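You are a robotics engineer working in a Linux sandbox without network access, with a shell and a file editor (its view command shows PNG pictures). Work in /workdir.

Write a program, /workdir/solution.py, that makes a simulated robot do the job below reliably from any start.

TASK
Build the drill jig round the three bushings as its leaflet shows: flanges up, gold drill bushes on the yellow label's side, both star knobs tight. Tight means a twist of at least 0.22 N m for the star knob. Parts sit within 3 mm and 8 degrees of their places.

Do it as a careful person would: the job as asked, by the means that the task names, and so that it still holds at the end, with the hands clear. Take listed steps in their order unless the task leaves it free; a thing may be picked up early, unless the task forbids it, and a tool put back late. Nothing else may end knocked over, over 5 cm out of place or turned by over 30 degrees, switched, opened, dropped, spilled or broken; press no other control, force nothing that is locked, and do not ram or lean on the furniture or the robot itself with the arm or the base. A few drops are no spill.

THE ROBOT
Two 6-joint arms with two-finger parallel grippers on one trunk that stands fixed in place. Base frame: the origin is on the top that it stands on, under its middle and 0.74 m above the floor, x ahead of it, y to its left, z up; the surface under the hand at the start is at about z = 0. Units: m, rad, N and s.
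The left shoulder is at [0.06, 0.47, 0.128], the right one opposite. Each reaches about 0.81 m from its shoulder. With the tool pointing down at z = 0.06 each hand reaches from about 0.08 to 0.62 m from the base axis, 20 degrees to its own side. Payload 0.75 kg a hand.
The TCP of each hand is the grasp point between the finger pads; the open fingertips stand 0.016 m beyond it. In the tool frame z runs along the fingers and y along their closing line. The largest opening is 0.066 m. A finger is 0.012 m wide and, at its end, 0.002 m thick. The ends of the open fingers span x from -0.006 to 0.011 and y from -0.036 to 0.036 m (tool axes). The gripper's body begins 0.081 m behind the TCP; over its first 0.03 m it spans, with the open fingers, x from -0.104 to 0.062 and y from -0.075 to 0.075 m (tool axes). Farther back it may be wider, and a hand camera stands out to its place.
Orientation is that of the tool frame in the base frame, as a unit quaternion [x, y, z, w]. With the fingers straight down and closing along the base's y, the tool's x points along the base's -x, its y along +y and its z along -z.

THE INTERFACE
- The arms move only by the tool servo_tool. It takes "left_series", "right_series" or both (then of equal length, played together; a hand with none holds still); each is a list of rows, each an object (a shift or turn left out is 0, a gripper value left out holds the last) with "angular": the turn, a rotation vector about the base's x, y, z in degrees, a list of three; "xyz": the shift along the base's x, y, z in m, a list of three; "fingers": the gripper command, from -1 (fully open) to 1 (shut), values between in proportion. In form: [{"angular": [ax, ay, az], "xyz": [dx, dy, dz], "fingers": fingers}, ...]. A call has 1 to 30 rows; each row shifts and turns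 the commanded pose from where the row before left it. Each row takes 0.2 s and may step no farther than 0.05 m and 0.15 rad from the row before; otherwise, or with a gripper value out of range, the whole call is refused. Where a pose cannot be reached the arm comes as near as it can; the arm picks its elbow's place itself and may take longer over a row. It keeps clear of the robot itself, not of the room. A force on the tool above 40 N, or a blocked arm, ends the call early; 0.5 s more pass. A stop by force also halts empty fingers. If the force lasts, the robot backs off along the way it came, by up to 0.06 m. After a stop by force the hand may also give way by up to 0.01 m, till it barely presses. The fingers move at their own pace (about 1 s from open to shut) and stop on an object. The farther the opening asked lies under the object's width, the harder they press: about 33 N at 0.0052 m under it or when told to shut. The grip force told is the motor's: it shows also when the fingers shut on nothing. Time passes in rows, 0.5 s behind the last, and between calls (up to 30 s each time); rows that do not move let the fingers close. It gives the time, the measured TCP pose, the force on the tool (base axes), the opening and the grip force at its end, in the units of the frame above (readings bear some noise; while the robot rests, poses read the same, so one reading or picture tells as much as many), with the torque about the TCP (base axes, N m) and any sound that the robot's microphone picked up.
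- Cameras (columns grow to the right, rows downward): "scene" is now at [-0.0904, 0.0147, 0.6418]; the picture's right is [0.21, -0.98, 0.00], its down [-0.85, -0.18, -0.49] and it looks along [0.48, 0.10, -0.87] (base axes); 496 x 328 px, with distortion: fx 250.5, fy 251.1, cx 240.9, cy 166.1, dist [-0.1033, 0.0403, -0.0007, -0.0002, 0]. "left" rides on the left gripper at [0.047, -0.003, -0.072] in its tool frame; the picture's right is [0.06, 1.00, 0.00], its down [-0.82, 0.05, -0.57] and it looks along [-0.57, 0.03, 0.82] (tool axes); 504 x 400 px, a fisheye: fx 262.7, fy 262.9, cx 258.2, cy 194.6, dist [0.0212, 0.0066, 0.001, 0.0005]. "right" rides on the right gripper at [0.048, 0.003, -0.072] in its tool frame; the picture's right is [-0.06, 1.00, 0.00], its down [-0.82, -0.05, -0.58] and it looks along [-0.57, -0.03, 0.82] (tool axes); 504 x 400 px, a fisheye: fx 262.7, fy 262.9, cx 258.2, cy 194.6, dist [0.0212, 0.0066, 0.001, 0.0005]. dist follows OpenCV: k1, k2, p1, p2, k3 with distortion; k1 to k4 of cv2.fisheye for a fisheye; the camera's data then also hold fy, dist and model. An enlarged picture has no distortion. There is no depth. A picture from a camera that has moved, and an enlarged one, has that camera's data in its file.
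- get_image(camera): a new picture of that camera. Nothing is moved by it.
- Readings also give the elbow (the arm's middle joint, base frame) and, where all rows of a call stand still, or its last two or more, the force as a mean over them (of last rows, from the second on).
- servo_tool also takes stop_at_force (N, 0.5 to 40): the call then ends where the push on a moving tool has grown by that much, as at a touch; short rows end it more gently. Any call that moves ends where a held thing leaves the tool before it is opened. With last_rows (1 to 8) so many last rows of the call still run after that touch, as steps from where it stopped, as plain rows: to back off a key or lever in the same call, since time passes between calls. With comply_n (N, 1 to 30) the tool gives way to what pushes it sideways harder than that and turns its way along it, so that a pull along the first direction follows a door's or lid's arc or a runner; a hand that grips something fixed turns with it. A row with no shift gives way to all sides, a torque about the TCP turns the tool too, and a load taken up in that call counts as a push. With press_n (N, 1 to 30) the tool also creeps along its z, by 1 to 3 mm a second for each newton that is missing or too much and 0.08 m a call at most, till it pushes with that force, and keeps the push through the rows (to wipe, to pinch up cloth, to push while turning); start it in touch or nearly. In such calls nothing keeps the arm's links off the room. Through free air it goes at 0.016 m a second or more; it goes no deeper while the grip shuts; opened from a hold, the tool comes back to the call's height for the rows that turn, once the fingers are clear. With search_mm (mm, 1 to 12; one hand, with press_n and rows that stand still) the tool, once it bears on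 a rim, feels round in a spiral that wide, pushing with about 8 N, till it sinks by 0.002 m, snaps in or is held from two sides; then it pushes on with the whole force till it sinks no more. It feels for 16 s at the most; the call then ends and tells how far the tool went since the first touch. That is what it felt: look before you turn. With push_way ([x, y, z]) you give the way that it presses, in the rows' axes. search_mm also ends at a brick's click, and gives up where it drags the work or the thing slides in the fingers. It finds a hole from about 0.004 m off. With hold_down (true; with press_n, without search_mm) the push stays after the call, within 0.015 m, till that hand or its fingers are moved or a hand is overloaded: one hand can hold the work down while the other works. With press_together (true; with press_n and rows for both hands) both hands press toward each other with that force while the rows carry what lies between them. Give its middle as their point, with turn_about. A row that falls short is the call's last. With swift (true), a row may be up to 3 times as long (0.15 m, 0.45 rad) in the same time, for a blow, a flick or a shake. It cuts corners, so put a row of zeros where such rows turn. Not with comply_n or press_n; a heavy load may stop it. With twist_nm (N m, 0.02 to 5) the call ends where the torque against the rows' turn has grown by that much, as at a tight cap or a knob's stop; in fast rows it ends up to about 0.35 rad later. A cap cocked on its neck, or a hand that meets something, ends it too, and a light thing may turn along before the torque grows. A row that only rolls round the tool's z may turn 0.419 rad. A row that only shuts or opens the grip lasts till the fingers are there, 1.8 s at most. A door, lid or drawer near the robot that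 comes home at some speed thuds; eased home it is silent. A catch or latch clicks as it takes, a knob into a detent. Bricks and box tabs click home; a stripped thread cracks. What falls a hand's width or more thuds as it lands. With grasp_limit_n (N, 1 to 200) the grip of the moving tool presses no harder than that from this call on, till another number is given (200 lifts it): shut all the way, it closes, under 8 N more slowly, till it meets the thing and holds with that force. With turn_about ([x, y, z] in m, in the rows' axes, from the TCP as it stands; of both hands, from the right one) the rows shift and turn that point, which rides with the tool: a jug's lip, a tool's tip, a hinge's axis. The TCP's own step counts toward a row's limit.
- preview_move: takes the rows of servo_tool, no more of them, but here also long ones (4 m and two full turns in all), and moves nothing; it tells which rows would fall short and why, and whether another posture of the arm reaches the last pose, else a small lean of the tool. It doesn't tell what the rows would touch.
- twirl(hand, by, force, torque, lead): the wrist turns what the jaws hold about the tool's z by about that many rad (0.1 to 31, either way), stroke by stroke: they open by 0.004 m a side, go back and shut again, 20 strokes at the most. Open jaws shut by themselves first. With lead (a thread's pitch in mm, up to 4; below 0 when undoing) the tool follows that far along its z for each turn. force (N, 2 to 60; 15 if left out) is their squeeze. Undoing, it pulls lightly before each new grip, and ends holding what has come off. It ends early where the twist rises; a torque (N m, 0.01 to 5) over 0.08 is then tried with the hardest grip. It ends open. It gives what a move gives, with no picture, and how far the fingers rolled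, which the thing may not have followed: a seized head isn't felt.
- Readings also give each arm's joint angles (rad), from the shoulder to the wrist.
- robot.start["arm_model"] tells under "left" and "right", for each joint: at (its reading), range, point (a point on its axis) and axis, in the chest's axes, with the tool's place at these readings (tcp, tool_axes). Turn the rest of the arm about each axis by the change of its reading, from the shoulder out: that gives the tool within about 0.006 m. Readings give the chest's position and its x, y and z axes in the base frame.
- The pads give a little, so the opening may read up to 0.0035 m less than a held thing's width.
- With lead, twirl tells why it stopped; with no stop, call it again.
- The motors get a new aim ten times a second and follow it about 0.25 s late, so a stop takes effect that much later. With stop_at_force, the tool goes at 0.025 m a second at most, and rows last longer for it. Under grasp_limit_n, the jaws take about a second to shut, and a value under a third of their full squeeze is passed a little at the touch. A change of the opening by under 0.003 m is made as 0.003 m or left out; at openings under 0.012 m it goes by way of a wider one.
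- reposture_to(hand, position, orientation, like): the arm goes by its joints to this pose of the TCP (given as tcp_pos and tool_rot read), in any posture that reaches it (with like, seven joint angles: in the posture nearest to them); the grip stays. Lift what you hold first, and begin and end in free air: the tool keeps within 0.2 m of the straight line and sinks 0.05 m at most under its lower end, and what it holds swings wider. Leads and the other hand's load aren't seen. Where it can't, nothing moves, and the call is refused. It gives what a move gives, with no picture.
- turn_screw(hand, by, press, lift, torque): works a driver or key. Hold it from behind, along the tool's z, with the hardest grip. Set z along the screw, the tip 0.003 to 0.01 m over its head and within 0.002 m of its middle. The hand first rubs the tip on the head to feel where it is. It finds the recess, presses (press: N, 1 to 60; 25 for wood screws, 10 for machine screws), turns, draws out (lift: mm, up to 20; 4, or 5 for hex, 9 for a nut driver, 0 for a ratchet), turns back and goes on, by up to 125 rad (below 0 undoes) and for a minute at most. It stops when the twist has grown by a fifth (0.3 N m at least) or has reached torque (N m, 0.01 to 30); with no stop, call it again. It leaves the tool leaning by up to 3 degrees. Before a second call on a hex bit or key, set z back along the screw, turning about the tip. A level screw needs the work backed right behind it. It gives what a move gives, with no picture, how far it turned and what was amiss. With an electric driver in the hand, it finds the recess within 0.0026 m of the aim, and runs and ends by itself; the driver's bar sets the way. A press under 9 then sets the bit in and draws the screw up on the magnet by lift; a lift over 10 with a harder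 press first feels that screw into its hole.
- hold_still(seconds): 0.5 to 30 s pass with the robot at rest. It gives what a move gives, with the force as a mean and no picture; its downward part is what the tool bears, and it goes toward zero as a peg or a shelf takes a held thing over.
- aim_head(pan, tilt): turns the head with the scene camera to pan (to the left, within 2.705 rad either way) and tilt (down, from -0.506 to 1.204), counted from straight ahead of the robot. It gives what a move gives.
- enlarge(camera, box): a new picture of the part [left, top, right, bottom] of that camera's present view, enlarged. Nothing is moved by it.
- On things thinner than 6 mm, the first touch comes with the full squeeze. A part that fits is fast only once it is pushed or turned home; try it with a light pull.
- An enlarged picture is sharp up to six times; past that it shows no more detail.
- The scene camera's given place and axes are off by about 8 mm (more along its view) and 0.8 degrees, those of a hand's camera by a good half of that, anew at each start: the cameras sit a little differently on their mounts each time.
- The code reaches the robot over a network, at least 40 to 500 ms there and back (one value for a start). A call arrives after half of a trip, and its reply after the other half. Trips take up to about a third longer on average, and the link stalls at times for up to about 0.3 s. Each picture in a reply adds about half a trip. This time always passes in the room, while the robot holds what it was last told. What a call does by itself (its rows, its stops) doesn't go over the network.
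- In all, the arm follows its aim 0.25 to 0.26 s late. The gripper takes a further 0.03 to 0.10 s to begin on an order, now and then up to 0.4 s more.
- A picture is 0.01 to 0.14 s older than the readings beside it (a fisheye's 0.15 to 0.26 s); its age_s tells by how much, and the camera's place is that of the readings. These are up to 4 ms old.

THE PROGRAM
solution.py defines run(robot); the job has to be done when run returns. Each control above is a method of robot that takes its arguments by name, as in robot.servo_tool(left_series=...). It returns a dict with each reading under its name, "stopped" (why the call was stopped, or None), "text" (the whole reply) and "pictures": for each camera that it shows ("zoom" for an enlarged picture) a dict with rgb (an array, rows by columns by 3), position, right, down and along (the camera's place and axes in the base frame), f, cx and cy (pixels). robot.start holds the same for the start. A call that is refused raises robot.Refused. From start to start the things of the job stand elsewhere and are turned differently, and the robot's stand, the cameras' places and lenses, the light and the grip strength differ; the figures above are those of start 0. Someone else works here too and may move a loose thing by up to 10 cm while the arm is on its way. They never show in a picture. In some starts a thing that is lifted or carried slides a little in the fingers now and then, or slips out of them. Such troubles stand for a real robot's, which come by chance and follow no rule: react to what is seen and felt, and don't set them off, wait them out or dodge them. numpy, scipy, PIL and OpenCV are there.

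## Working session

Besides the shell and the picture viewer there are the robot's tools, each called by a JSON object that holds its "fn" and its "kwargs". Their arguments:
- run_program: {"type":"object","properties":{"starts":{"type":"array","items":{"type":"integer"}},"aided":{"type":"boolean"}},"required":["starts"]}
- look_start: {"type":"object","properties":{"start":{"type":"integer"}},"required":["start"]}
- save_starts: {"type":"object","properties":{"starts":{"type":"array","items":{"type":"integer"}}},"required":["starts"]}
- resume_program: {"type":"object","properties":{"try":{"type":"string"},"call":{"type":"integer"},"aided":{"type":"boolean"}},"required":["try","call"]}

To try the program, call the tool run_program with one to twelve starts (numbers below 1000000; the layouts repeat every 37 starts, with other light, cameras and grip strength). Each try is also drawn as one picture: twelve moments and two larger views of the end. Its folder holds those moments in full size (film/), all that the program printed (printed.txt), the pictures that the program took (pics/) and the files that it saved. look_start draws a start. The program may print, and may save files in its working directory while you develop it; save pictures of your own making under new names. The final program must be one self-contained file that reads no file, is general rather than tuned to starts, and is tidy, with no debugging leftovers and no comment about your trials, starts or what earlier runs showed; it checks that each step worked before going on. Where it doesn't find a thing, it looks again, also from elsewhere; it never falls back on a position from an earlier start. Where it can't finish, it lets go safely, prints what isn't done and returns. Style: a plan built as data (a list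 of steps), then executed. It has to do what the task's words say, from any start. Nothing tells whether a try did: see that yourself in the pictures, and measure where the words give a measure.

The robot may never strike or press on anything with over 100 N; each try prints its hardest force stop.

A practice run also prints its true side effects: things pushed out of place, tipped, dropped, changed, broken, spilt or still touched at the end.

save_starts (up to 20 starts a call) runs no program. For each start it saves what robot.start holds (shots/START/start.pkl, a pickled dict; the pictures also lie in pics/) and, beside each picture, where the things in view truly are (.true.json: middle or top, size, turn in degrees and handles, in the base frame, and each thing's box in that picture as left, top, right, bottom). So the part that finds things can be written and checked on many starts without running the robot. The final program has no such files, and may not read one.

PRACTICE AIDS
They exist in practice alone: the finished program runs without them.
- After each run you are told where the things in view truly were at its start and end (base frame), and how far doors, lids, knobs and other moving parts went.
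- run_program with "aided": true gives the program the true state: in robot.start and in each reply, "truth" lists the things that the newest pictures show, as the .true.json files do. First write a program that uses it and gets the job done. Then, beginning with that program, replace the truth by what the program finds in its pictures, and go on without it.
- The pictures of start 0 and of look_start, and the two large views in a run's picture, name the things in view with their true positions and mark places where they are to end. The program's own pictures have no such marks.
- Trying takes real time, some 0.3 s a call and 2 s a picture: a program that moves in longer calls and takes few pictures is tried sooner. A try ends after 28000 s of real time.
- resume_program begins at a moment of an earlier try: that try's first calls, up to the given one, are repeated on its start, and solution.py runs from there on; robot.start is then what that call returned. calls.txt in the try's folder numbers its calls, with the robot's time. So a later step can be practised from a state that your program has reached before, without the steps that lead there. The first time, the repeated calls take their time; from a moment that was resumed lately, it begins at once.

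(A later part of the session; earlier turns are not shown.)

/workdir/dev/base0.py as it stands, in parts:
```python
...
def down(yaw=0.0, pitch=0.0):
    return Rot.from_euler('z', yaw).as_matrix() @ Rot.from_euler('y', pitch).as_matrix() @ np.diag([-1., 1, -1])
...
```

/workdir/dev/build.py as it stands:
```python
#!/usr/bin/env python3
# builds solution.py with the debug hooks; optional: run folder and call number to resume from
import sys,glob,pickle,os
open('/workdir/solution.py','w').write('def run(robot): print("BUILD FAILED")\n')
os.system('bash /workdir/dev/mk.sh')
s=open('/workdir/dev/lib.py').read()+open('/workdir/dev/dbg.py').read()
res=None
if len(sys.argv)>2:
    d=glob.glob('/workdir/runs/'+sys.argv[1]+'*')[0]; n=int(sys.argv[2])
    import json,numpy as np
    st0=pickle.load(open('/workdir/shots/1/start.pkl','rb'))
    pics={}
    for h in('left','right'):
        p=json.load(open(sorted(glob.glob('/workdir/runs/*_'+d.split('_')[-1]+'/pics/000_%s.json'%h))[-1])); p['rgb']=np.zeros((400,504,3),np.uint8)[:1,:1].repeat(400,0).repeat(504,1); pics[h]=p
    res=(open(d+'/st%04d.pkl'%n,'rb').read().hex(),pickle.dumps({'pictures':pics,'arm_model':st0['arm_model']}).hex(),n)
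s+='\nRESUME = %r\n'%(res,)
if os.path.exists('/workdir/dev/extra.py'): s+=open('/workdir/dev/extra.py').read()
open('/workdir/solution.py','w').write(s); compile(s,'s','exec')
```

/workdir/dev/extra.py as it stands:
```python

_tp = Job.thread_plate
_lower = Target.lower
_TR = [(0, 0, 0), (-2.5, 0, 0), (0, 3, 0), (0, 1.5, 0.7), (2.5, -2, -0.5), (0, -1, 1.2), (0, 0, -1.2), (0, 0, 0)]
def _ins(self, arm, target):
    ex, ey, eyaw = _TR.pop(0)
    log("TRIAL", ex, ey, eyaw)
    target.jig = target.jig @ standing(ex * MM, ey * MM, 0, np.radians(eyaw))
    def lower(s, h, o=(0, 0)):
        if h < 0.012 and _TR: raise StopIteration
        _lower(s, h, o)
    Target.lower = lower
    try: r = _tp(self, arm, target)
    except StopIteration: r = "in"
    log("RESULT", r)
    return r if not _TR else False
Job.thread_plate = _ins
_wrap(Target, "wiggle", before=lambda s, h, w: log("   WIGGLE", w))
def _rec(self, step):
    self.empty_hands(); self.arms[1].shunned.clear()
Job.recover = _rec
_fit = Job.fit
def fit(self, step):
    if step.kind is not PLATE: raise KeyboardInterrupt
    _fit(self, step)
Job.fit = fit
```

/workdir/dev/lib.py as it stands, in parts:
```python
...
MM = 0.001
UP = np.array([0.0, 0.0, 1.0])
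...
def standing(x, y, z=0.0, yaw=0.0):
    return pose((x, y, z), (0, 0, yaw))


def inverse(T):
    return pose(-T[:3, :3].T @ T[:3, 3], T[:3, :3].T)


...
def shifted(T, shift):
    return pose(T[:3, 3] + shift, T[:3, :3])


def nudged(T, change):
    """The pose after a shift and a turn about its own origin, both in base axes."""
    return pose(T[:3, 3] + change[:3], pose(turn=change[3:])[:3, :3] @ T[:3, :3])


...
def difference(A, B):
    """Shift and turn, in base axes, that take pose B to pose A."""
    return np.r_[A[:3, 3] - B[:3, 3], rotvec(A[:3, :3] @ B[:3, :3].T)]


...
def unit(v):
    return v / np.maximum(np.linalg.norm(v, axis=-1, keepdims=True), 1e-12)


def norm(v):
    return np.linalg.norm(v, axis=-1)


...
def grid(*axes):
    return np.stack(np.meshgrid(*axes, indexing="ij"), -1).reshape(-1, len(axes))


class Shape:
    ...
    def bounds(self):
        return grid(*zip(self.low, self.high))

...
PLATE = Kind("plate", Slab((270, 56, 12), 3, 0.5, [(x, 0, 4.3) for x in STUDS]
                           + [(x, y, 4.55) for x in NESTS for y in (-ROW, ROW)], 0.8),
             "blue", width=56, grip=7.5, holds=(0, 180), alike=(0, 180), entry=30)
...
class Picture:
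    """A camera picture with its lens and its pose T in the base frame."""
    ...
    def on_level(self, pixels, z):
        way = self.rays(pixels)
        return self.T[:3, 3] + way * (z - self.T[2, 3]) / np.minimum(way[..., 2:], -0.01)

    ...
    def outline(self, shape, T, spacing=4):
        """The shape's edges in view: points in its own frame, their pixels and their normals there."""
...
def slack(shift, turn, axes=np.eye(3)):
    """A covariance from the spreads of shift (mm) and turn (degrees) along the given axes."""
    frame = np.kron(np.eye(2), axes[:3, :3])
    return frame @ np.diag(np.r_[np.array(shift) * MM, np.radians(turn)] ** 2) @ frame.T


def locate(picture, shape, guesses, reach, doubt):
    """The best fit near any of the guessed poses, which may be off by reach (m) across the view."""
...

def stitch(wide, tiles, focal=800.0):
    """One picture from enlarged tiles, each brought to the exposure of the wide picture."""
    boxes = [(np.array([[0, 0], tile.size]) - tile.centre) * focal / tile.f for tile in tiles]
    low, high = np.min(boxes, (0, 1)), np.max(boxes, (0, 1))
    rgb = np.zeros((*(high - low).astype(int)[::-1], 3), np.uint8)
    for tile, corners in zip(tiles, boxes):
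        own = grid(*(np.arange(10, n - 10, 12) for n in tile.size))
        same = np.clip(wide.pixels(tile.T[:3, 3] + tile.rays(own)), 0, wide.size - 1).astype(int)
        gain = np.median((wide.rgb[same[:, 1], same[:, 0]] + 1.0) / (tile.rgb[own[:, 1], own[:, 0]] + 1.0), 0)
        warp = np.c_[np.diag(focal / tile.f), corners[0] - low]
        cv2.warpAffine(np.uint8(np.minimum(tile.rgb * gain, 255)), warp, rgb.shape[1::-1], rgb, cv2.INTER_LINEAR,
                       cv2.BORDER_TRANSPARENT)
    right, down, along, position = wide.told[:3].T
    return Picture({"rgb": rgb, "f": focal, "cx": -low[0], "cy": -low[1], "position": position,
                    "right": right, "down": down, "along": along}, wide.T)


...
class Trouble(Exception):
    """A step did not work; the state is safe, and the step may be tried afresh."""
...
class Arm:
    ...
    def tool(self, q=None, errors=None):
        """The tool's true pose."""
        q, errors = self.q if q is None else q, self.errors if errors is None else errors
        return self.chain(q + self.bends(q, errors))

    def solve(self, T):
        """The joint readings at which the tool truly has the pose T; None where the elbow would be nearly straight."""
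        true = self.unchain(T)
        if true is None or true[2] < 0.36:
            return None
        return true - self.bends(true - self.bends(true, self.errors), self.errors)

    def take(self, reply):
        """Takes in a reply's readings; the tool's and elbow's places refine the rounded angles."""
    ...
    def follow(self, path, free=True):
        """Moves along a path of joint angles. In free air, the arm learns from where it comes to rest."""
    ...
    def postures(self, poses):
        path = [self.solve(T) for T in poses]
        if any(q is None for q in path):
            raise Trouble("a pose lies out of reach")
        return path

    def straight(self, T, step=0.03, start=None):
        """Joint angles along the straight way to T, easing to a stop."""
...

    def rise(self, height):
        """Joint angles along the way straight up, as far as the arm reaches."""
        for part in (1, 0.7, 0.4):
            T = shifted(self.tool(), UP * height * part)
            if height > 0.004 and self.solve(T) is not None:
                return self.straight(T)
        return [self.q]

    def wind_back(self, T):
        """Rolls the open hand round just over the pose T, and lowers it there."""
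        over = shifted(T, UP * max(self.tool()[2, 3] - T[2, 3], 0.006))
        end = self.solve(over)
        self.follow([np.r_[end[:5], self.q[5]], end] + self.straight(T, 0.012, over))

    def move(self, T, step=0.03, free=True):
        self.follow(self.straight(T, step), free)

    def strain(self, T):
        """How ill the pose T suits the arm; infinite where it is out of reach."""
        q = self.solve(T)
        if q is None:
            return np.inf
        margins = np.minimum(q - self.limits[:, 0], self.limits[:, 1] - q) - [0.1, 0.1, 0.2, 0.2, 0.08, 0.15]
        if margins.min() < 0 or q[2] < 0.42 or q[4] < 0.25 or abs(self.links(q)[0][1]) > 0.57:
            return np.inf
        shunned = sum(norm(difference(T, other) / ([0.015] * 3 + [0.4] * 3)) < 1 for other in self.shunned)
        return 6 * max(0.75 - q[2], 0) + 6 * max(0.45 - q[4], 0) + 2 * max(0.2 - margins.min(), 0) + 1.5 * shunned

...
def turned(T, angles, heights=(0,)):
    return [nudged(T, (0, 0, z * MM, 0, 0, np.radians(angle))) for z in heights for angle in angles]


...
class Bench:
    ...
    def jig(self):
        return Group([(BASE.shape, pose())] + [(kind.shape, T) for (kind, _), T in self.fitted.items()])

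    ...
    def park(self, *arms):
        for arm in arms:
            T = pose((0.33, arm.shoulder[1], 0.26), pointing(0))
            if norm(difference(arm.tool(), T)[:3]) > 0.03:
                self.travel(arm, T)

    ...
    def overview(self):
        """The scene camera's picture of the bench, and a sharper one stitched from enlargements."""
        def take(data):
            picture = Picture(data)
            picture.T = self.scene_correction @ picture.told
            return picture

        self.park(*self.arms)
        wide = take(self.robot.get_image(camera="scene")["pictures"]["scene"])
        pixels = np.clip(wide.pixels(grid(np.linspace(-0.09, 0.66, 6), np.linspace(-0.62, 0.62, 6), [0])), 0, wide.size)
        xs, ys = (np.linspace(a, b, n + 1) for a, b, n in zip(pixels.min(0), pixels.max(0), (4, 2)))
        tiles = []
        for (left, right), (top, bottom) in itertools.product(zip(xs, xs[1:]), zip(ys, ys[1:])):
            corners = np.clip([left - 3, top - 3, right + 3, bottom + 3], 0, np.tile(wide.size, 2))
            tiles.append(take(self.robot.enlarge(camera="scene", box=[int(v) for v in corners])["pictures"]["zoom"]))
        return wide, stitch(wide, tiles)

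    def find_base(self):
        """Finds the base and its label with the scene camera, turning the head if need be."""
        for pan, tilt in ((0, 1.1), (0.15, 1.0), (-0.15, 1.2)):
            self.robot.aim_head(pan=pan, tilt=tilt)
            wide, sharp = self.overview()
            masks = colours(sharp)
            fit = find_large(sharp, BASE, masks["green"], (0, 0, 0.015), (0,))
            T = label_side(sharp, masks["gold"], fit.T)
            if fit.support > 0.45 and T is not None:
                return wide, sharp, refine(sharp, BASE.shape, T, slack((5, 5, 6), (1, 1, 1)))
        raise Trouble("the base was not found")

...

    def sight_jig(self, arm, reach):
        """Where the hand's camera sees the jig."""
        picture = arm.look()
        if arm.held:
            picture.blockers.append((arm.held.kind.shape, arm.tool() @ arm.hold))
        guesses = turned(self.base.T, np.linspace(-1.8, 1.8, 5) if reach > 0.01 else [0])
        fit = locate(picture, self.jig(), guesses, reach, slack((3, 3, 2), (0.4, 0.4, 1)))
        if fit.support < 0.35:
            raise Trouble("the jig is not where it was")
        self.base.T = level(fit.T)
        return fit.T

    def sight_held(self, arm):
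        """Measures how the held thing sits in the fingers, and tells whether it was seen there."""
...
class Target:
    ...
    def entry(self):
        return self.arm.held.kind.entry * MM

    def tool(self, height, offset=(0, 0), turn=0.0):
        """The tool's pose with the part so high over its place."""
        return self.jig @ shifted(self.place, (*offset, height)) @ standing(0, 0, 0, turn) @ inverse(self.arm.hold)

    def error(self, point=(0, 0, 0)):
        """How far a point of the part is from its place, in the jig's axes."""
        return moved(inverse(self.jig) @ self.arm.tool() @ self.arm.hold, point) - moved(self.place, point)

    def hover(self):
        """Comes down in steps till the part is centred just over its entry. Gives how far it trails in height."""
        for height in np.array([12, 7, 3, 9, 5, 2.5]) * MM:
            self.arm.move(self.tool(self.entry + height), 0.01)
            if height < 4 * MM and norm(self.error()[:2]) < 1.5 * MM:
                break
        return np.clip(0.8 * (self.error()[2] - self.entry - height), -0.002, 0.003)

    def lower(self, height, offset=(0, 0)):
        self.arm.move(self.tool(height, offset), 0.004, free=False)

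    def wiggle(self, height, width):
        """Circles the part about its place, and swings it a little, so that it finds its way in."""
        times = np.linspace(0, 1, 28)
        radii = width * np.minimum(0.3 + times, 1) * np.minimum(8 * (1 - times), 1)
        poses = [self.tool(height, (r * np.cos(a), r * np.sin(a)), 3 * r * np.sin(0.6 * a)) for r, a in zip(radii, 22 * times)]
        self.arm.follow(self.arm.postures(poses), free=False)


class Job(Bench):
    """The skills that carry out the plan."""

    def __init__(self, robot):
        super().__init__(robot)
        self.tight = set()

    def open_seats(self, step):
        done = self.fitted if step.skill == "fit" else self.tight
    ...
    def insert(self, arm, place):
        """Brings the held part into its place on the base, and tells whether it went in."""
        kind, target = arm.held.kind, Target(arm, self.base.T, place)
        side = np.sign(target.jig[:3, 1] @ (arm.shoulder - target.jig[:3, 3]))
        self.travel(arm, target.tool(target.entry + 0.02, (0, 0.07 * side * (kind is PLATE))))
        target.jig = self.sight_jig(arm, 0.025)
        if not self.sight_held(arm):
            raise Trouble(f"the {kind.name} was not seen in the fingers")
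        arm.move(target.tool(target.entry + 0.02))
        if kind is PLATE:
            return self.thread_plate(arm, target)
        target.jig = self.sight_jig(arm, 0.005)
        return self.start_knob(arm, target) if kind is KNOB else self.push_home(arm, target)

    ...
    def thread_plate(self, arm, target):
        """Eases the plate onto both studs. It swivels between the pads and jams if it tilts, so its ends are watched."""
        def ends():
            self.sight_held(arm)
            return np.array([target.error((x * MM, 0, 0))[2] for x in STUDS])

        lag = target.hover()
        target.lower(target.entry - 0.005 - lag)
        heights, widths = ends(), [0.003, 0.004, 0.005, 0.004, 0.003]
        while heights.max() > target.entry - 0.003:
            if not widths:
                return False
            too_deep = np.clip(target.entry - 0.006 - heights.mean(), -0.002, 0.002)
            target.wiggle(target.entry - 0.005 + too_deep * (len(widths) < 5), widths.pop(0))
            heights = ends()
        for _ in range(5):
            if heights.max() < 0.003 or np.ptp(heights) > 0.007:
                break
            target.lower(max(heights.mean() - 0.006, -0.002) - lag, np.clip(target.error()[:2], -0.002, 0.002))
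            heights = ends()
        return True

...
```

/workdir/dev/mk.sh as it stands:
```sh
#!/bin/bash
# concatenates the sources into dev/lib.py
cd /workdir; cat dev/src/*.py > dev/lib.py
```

```bash
cd /workdir/runs; awk -F'[][]' '$2>=506 && $2<=525' 027_start5/log.txt | cut -c1-200; awk -F'[][]' '$2>=370 && $2<=376' 027_start5/log.txt | cut -c1-150
```

```text
[506]    see best sup 0.82 n 302 d [0.1  1.32 0.08] [ 5.61  0.51 -0.07]
[506]    hold [ 2.91 -0.01  9.32] axis [16.54 -0.49] at [ 0.57  2.16 80.52] tilt [4.98 0.85] yaw 178.5 F [ 9. 12. -6.]
[506]    WIGGLE 0.003
[506] TROUBLE a pose lies out of reach
[507]       spread 66.0 -> 65.7 0.0
[508]  SETDOWN
[509]       servo_tool STOP: stopped in row 9 (right hand): the force on the tool passed its limit at 40 N (the readings are from after the stop); the commanded pose is now the measured one []
[509] TROUBLE the right arm was stopped in row 9 (right hand): the force on the tool passed its limit at 40 N (the readings are from after the stop); the commanded pose is now the measured one
[509]       q [ 1.05  0.95  0.49 -0.08  1.95 -0.6 ] wanted [ 1.18  0.55  1.09 -0.09  1.78 -0.44] err [ 87.4   37.26 -41.78  30.16  37.61  -3.65]
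[510]       spread 66.0 -> 65.7 0.0
[511]  SETDOWN
[513]       servo_tool STOP: stopped in row 8 (right hand): the held thing left the tool; the commanded pose is now the measured one []
[513] TROUBLE the right arm was stopped in row 8 (right hand): the held thing left the tool; the commanded pose is now the measured one
[513]       q [ 1.12  0.7   0.85 -0.08  1.84 -0.51] wanted [ 1.18  0.55  1.09 -0.09  1.78 -0.44] err [38.61 21.97 -9.45 27.94 16.6  -2.83]
[514]       spread 66.0 -> 65.7 0.1
[516]       spread 66.0 -> 66.1 0.1
[516] STATE
[516] TROUBLE no plate was found
[517]       spread 66.0 -> 65.7 0.1
[518]       spread 66.0 -> 66.1 0.0
[518] STATE
[518] TROUBLE no plate was found
[519]       spread 66.0 -> 65.7 0.1
[520]       spread 66.0 -> 66.1 0.1
[520] STATE
[520] TROUBLE no plate was found
[521]       spread 66.0 -> 65.7 0.1
[522]       spread 66.0 -> 66.1 0.1
[522] STATE
[522] TROUBLE no plate was found
[523]       spread 66.0 -> 65.7 0.1
[524]       spread 66.0 -> 66.1 0.0
[524] STATE
[524] TROUBLE no plate was found
[525]       spread 66.0 -> 65.7 0.0
[370]       move z 127.1 err [-0.8   0.85  0.41] [-0.25  0.1  -0.35] F [-5. -9. -7.]
[370] TRIAL 0 1.5 0.7
[371]       move z 119.1 err [1.04 0.31 3.78] [0.16 0.07 0.05] F [ 6.  9. -4.]
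[372]       move z 114.1 err [ 0.63 -0.4   1.59] [0.04 0.1  0.07] F [ 6.  9. -3.]
[373]       move z 110.1 err [-0.41 -0.74 -1.7 ] [-0.2  -0.11  0.23] F [ 2.  2. -1.]
[374]       move z 103.4 err [-0.39 -0.23 -0.63] [ 0.12 -0.04 -0.12] F [2. 3. 1.]
[375]    see best sup 0.83 n 335 d [-0.09 -1.01 -0.01] [-3.06  0.03  0.22]
[375]    hold [ 4.28  0.27 10.08] axis [-3.2   0.21] at [ 1.27  0.98 85.23] tilt [-2.92 -0.04] yaw -179.2 F [2. 3. 1.]
[375]    WIGGLE 0.003
```

```bash
cd /workdir/dev; cat > ed.py <<'EOF'
def sub(f,a,b,n=1):
    import glob
    f=glob.glob('/workdir/dev/src/%s*'%f)[0] if f[0].isdigit() else f
    s=open(f).read(); assert s.count(a)>=1,(f,a); open(f,'w').write(s.replace(a,b) if n==0 else s.replace(a,b,n))
def between(f,a,b,new):
    import glob
    f=glob.glob('/workdir/dev/src/%s*'%f)[0] if f[0].isdigit() else f
    s=open(f).read(); i=s.index(a); k=s.index(b,i) if b else len(s); open(f,'w').write(s[:i]+new+s[k:])
EOF
python3 - <<'EOF'
from ed import *
between('40','    def rise(self','    def wind_back','''    def rise(self, height):
        """Joint angles along the way straight up. Near the end of its reach, the hand leans to get there."""
        T = shifted(self.tool(), UP * height)
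        axis = np.cross(unit((T[:3, 3] - self.shoulder) * [1, 1, 0]), UP)
        for lean in np.arange(0, 0.6, 0.04) if height > 0.004 else ():
            end = nudged(T, np.r_[0, 0, 0, lean * axis])
            q = self.solve(end)
            if q is not None and q[2] > 0.45:
                return self.straight(end)
        return [self.q]

''')
sub('40','true[2] < 0.36','true[2] < 0.28')
sub('40','q[2] < 0.42','q[2] < 0.5')
between('35','def stitch(','    boxes = ','''def sharpened(robot, camera, wide, points, counts, focal=800.0):
    """The part of a picture that shows the points, stitched from so many enlargements across and down."""
    pixels, tiles = np.clip(wide.pixels(points), 0, wide.size), []
    xs, ys = (np.linspace(a, b, n + 1) for a, b, n in zip(pixels.min(0), pixels.max(0), counts))
    for (left, right), (top, bottom) in itertools.product(zip(xs, xs[1:]), zip(ys, ys[1:])):
        corners = np.clip([left - 3, top - 3, right + 3, bottom + 3], 0, np.tile(wide.size, 2))
        tiles.append(Picture(robot.enlarge(camera=camera, box=[int(v) for v in corners])["pictures"]["zoom"], wide.T))
    picture = stitch(wide, tiles, focal)
    picture.blockers = list(wide.blockers)
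    return picture


def stitch(wide, tiles, focal):
    """One picture from enlarged tiles, each brought to the exposure of the wide picture."""
''')
between('60','        def take(data):','    def find_base','''        self.park(*self.arms)
        wide = Picture(self.robot.get_image(camera="scene")["pictures"]["scene"])
        wide.T = self.scene_correction @ wide.told
        bench = grid(np.linspace(-0.09, 0.66, 6), np.linspace(-0.62, 0.62, 6), [0])
        return wide, sharpened(self.robot, "scene", wide, bench, (4, 2))

''')
sub('60','''    def sight_jig(self, arm, reach):
        """Where the hand's camera sees the jig."""''','''    def sight_jig(self, arm, reach, closely=False):
        """Where the hand's camera sees the jig."""''')
sub('60','''        if fit.support < 0.35:
            raise Trouble("the jig is not where it was")
''','''        if fit.support < 0.35:
            raise Trouble("the jig is not where it was")
        if closely:
            sharp = sharpened(self.robot, arm.side, picture, picture.on_level(picture.outline(self.jig(), fit.T)[1], 0), (1, 3))
            fit = locate(sharp, self.jig(), turned(fit.T, (-0.5, 0, 0.5)), 0.002, slack((2, 2, 2), (0.4, 0.4, 1)))
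''')
sub('60','self.sight_jig(arm, 0.025)','self.sight_jig(arm, 0.025, kind is PLATE)')
between('60','    def hover(self):','    def lower(','''    def ends(self):
        """That error at both ends of the part's underside."""
        return np.array([self.error((x, 0, 0)) for x in 0.85 * self.arm.held.kind.shape.bounds[[0, -1], 0]])

    def hover(self):
        """Comes down in steps till the part is centred just over its entry. Gives how far it trails in height."""
        for height in np.array([12, 7, 3, 9, 5, 2.5, 9, 5, 2.5]) * MM:
            self.arm.move(self.tool(self.entry + height), 0.01)
            if height < 4 * MM and norm(self.ends()[:, :2]).max() < 1.4 * MM:
                break
        return np.clip(0.8 * (self.error()[2] - self.entry - height), -0.002, 0.003)

''')
between('60','    def wiggle(self','class Job','''    def wiggle(self, height, width):
        """Circles the part about its place and swings it, with only the joints that leave its height alone."""
        times = np.linspace(0, 1, 28)
        radii = width * np.minimum(0.3 + times, 1) * np.minimum(8 * (1 - times), 1)
        swings = np.c_[2 * np.sin(22 * times), np.zeros((28, 3)), 5 * np.cos(22 * times), 6 * np.sin(13 * times)]
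        self.arm.follow(list(self.arm.postures([self.tool(height)]) + swings * radii[:, None]), free=False)


''')
between('60','        def ends():','        for _ in range(5):','''        def ends():
            self.sight_held(arm)
            return target.ends()[:, 2]

        lag, hold = target.hover(), arm.hold
        target.lower(target.entry - 0.005 - lag)
        heights, widths = ends(), [0.004, 0.006, 0.008, 0.006]
        while heights.max() > target.entry - 0.003:
            if not widths or norm(difference(arm.hold, hold)[3:]) > 0.13:
                return False
            target.wiggle(target.entry - 0.005 - lag, widths.pop(0))
            heights = ends()
''')
sub('60','def tool(self, height, offset=(0, 0), turn=0.0)','def tool(self, height, offset=(0, 0))')
sub('60',' @ standing(0, 0, 0, turn) @ inverse(self.arm.hold)',' @ inverse(self.arm.hold)')
EOF
python3 build.py 021_start5 245; python3 p1.py 1 4 5 6 8 11 12 13 14 17 2>&1 | sed -E "s/\[.*\] [0-9]+s//" | tr ' ' '\n' | grep -E "^[0-9]+$|[A-Z]([2-9]|1[0-9])\.|None|FAIL|NO" | tr '\n' ' '
```

```text
1 19 rSP6.4(90 rGO2.1 lBL7.0(90 4 19 lSP3.9(90 lBU2.2(0 5 19 lBU2.1 6 18 rSP2.0 lBU4.1(180 lBU3.7(90 8 19 rSP2.0 lBL6.2(90 11 19 lBU2.3(0 rGO5.0(90 12 19 rSP2.1 lGO5.4(90 rBL2.0 13 19 rSP2.0 rBL2.6(0 rBL2.1 14 19 lBU2.2(0 lPI2.2 17 19 lBU2.3(0 rBU2.0 rPI2.2 rGO2.0 
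```

{"fn": "resume_program", "kwargs": {"try": "021_start5", "call": 245}}

```text
start 5: the program ran to its end; ended at 788 s after 215 calls; force stops 0; side effects: none; picture: runs/028_start5/film.png
truly, at the start (base frame, m): jig base middle [0.335, -0.02, 0.045], turned -90.0 degrees; locating spigot middle [0.078, -0.12, 0.022], turned 74.0 degrees; undrilled bushing middle [0.457, 0.036, 0.013], turned 101.0 degrees; gold drill bush middle [0.285, -0.448, 0.011], turned 26.0 degrees; black drill bush middle [0.421, -0.353, 0.011], turned -19.0 degrees; locating spigot middle [0.441, -0.1, 0.022], turned -43.0 degrees; undrilled bushing middle [0.206, 0.387, 0.013], turned -57.0 degrees; gold drill bush middle [0.46, -0.314, 0.011], turned 105.0 degrees; black drill bush middle [0.422, -0.263, 0.011], turned 42.0 degrees; locating spigot middle [0.056, -0.291, 0.022], turned 53.0 degrees; undrilled bushing middle [0.186, 0.166, 0.013], turned -12.0 degrees; gold drill bush middle [0.175, -0.113, 0.011], turned -161.0 degrees; black drill bush middle [0.415, -0.056, 0.011], turned -176.0 degrees; bush plate middle [0.245, -0.061, 0.006], turned -90.0 degrees; spacer pillar middle [0.088, 0.267, 0.018], turned 151.0 degrees; slotted washer middle [0.074, 0.158, 0.005], turned 175.0 degrees
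truly, at the end (base frame, m): jig base middle [0.335, -0.02, 0.045], turned -90.0 degrees; locating spigot middle [0.335, -0.082, 0.032], turned 89.0 degrees; undrilled bushing middle [0.335, -0.081, 0.047], turned 101.0 degrees; gold drill bush middle [0.285, -0.448, 0.011], turned 26.0 degrees; black drill bush middle [0.421, -0.353, 0.011], turned -19.0 degrees; locating spigot middle [0.335, -0.02, 0.032], turned -33.0 degrees; undrilled bushing middle [0.334, -0.02, 0.047], turned -123.0 degrees; gold drill bush middle [0.46, -0.314, 0.011], turned 105.0 degrees; black drill bush middle [0.422, -0.263, 0.011], turned 42.0 degrees; locating spigot middle [0.335, 0.042, 0.032], turned -79.0 degrees; undrilled bushing middle [0.336, 0.042, 0.047], turned -12.0 degrees; gold drill bush middle [0.175, -0.113, 0.011], turned -161.0 degrees; black drill bush middle [0.415, -0.056, 0.011], turned -176.0 degrees; bush plate middle [0.332, -0.019, 0.084], turned -91.0 degrees; spacer pillar middle [0.335, 0.095, 0.042], turned -163.0 degrees; slotted washer middle [0.074, 0.158, 0.005], turned 175.0 degrees
Trying again: the plate did not go home.
Trying again: the plate did not go home.
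Trying again: the plate did not go home.
Trying again: the plate did not go home.
Trying again: the plate did not go home.
Trying again: the right arm was stopped in row 6 (right hand): the held thing left the tool; the commanded pose is now the measured one.
Trying again: no plate was found.
Trying again: no plate was found.
Trying again: no plate was found.
Trying again: no plate was found.
Trying again: no plate was found.
Trying again: no plate was found.
Trying again: no plate was found.
Trying again: no plate was found.
Not done: fit plate (1 of 1).
Not done: fit washer (2 of 2).
Not done: fit star knob (2 of 2).
Not done: tighten star knob (2 of 2).
Not done: fit gold drill bush (3 of 3).
Not done: fit black drill bush (3 of 3).
fitted 8 tight 0 real 347 s
```

```bash
cd /workdir/runs; grep -vE "move z|see (best|pick)|spread|STATE|SETDOWN|INSERT|release|z +1[0-9][0-9]" 028_start5/log.txt | sed -E 's/hold \[[^]]*\] axis//; s/F \[.*//; s/ +/ /g' | cut -c1-90 | grep -vE " 1[0-9][0-9]\.[0-9 ]*\] tilt|TROUBLE the plate did not|PICK" | head -90
```

```text
[255] see sight_jig sup 0.71 n 391 d [-0.12 0.47 -0.45] [ 0.13 -0.05 0.19]
[258] see sight_jig sup 0.50 n 851 d [-1.07 -0.24 0.02] [ 0.15 -0.14 -0.27]
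[260] TRIAL 0 0 0
[265] [-0.21 0.15] at [ 0.62 0.02 84.62] tilt [ 0.06 -0.43] yaw 179.9 
[267] [ 0.06 -0.03] at [ 0.28 0.08 75.81] tilt [0.55 0.02] yaw -179.8 
[267] RESULT in
[290] see sight_jig sup 0.74 n 398 d [ 1.05 0.26 -0.54] [ 0.1 -0.03 0.34]
[293] see sight_jig sup 0.61 n 1017 d [-1.14 -0.55 0.21] [ 0.09 -0.23 -0.38]
[295] TRIAL -2.5 0 0
[303] [-1.36 0.32] at [-2.16 0.93 91.02] tilt [-0.39 -0.63] yaw 179.8 
[303] WIGGLE 0.004
[305] [-3.01 0.2 ] at [-3.59 -0.19 90.93] tilt [-0.56 -0.48] yaw 179.9 
[305] WIGGLE 0.006
[307] [-4.31 0.07] at [-1.96 0.31 91.12] tilt [-0.38 -0.37] yaw 179.9 
[307] WIGGLE 0.008
[309] [-5.32 0.13] at [-0.28 0.34 91.54] tilt [-0.23 -0.67] yaw 180.0 
[309] WIGGLE 0.006
[311] [-6.7 0.2] at [ 0.48 0.13 84.04] tilt [-1.64 -0.02] yaw -179.7 
[311] RESULT False
[334] see sight_jig sup 0.72 n 388 d [ 1.03 0.09 -0.63] [ 0.04 -0.03 0.32]
[337] see sight_jig sup 0.59 n 995 d [-1.23 -0.41 0.53] [ 0.09 -0.25 -0.29]
[339] TRIAL 0 3 0
[347] [-1.09 0.08] at [ 1.17 2.51 90.75] tilt [-0.59 -0.43] yaw -179.8 
[347] WIGGLE 0.004
[349] [-0.5 0.23] at [ 0.23 -0.19 86.38] tilt [ 1.19 -0.27] yaw -179.9 
[349] WIGGLE 0.006
[351] [-0.73 0.07] at [-0.58 0.87 84.17] tilt [-0.04 -0.02] yaw -179.8 
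[353] [-0.81 0.2 ] at [-0.07 0.21 80.49] tilt [ 0.21 -0.23] yaw -179.8 
[355] [-0.92 0.14] at [-0.19 0.25 75.38] tilt [ 0.26 -0.31] yaw -179.8 
[355] RESULT in
[380] see sight_jig sup 0.73 n 392 d [ 1.15 0.61 -0.56] [ 0.02 -0.03 0.24]
[383] see sight_jig sup 0.60 n 999 d [-1.19 -0.32 0.12] [ 0.17 -0.2 -0.26]
[385] TRIAL 0 1.5 0.7
[390] [-2.63 -0.01] at [ 0.36 1.31 85.23] tilt [-2.12 -0.02] yaw -179.5 
[390] WIGGLE 0.004
[392] [-3.61 0.1 ] at [ 0.7 0.08 84.68] tilt [-0.65 -0.25] yaw -179.8 
[394] [-3.56 0.15] at [ 0.71 0.41 76.68] tilt [-0.03 -0.25] yaw -179.7 
[394] RESULT in
[417] see sight_jig sup 0.73 n 386 d [ 1.23 0.46 -0.67] [ 0.08 -0.08 0.41]
[420] see sight_jig sup 0.55 n 878 d [-1.48 -0.19 -0.07] [ 0.08 -0.16 -0.26]
[422] TRIAL 2.5 -2 -0.5
[430] [-1.25 -0.02] at [ 2.13 -2.74 90.92] tilt [-0.61 -0.43] yaw 179.7 
[430] WIGGLE 0.004
[432] [-2.29 0.21] at [ 4.52 -3.23 92.24] tilt [-0.2 -0.68] yaw 179.7 
[432] WIGGLE 0.006
[434] [-5.93 0.31] at [ 1.23 0.4 82.01] tilt [-3.11 -0.69] yaw -180.0 
[434] WIGGLE 0.008
[436] [-10.25 -0.11] at [ 1.37 -3.46 84.27] tilt [-3.91 0.11] yaw 178.1 
[436] RESULT False
[439] servo_tool STOP: stopped in row 6 (right hand): the held thing left the tool; the co
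[439] TROUBLE the right arm was stopped in row 6 (right hand): the held thing left the too
[439] q [ 0.99 0.52 1.05 0.09 1.47 -0.62] wanted [ 1.09 0.22 1.58 0.12 1.2 -0.6 ] err [ 84
[442] TROUBLE no plate was found
[444] TROUBLE no plate was found
[446] TROUBLE no plate was found
[448] TROUBLE no plate was found
[450] TROUBLE no plate was found
[452] TROUBLE no plate was found
[454] TROUBLE no plate was found
[456] TROUBLE no plate was found
[460] END fitted 8 real 347 s
```

```bash
cd /workdir/dev; ls; wc -l src/*; cat extra.py; cat build.py; cat ed.py; cat sm.sh
```

```text
a.txt
a1.py
a2.py
a3.py
a4.py
b.txt
base0.py
build.py
cache_1.pkl
cache_11.pkl
cache_12.pkl
cache_13.pkl
cache_14.pkl
cache_17.pkl
cache_4.pkl
cache_5.pkl
cache_6.pkl
cache_8.pkl
dbg.py
ed.py
extra.py
extra_plate.py
f1.py
f2.py
g1.py
g2.py
g3.py
g4.py
kin0.py
l1.py
l2.py
lib.py
m1.py
m2.py
mk.sh
mos.py
p1.py
poses005.pkl
prof.py
s1.py
s2.py
s3.py
s4.py
sm.sh
src
t1.py
util.py
v1.py
v2.py
vis0.py
   80 src/10_geometry.py
  216 src/20_shapes.py
  120 src/25_parts.py
  186 src/30_vision.py
  185 src/35_survey.py
  274 src/40_arm.py
   67 src/45_calibration.py
  188 src/50_planner.py
  601 src/60_job.py
 1917 total

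_tp = Job.thread_plate
_lower = Target.lower
_TR = [(0, 0, 0), (-2.5, 0, 0), (0, 3, 0), (0, 1.5, 0.7), (2.5, -2, -0.5), (0, -1, 1.2), (0, 0, -1.2), (0, 0, 0)]
def _ins(self, arm, target):
    ex, ey, eyaw = _TR.pop(0)
    log("TRIAL", ex, ey, eyaw)
    target.jig = target.jig @ standing(ex * MM, ey * MM, 0, np.radians(eyaw))
    def lower(s, h, o=(0, 0)):
        if h < 0.012 and _TR: raise StopIteration
        _lower(s, h, o)
    Target.lower = lower
    try: r = _tp(self, arm, target)
    except StopIteration: r = "in"
    log("RESULT", r)
    return r if not _TR else False
Job.thread_plate = _ins
_wrap(Target, "wiggle", before=lambda s, h, w: log("   WIGGLE", w))
def _rec(self, step):
    self.empty_hands(); self.arms[1].shunned.clear()
Job.recover = _rec
_fit = Job.fit
def fit(self, step):
    if step.kind is not PLATE: raise KeyboardInterrupt
    _fit(self, step)
Job.fit = fit
#!/usr/bin/env python3
# builds solution.py with the debug hooks; optional: run folder and call number to resume from
import sys,glob,pickle,os
open('/workdir/solution.py','w').write('def run(robot): print("BUILD FAILED")\n')
os.system('bash /workdir/dev/mk.sh')
s=open('/workdir/dev/lib.py').read()+open('/workdir/dev/dbg.py').read()
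res=None
if len(sys.argv)>2:
    d=glob.glob('/workdir/runs/'+sys.argv[1]+'*')[0]; n=int(sys.argv[2])
    import json,numpy as np
    st0=pickle.load(open('/workdir/shots/1/start.pkl','rb'))
    pics={}
    for h in('left','right'):
        p=json.load(open(sorted(glob.glob('/workdir/runs/*_'+d.split('_')[-1]+'/pics/000_%s.json'%h))[-1])); p['rgb']=np.zeros((400,504,3),np.uint8)[:1,:1].repeat(400,0).repeat(504,1); pics[h]=p
    res=(open(d+'/st%04d.pkl'%n,'rb').read().hex(),pickle.dumps({'pictures':pics,'arm_model':st0['arm_model']}).hex(),n)
s+='\nRESUME = %r\n'%(res,)
if os.path.exists('/workdir/dev/extra.py'): s+=open('/workdir/dev/extra.py').read()
open('/workdir/solution.py','w').write(s); compile(s,'s','exec')
def sub(f,a,b,n=1):
    import glob
    f=glob.glob('/workdir/dev/src/%s*'%f)[0] if f[0].isdigit() else f
    s=open(f).read(); assert s.count(a)>=1,(f,a); open(f,'w').write(s.replace(a,b) if n==0 else s.replace(a,b,n))
def between(f,a,b,new):
    import glob
    f=glob.glob('/workdir/dev/src/%s*'%f)[0] if f[0].isdigit() else f
    s=open(f).read(); i=s.index(a); k=s.index(b,i) if b else len(s); open(f,'w').write(s[:i]+new+s[k:])
#!/bin/bash
# short summary of runs
for d in "$@"; do echo "== $d"; grep -E "TROUBLE|STOP|REFUSED|END|Error|INSERT False|guesses \[|SEAT|PRESS 1" $d/log.txt | grep -v "it sank and bears" | sed -E 's/; the commanded pose is now the measured one//; s/ +/ /g; s/ drill bush//; s/stopped in row [0-9]+ \(([a-z]+) hand\)//' | cut -c1-${W:-150} | tr '\n' '|'; echo; done
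```

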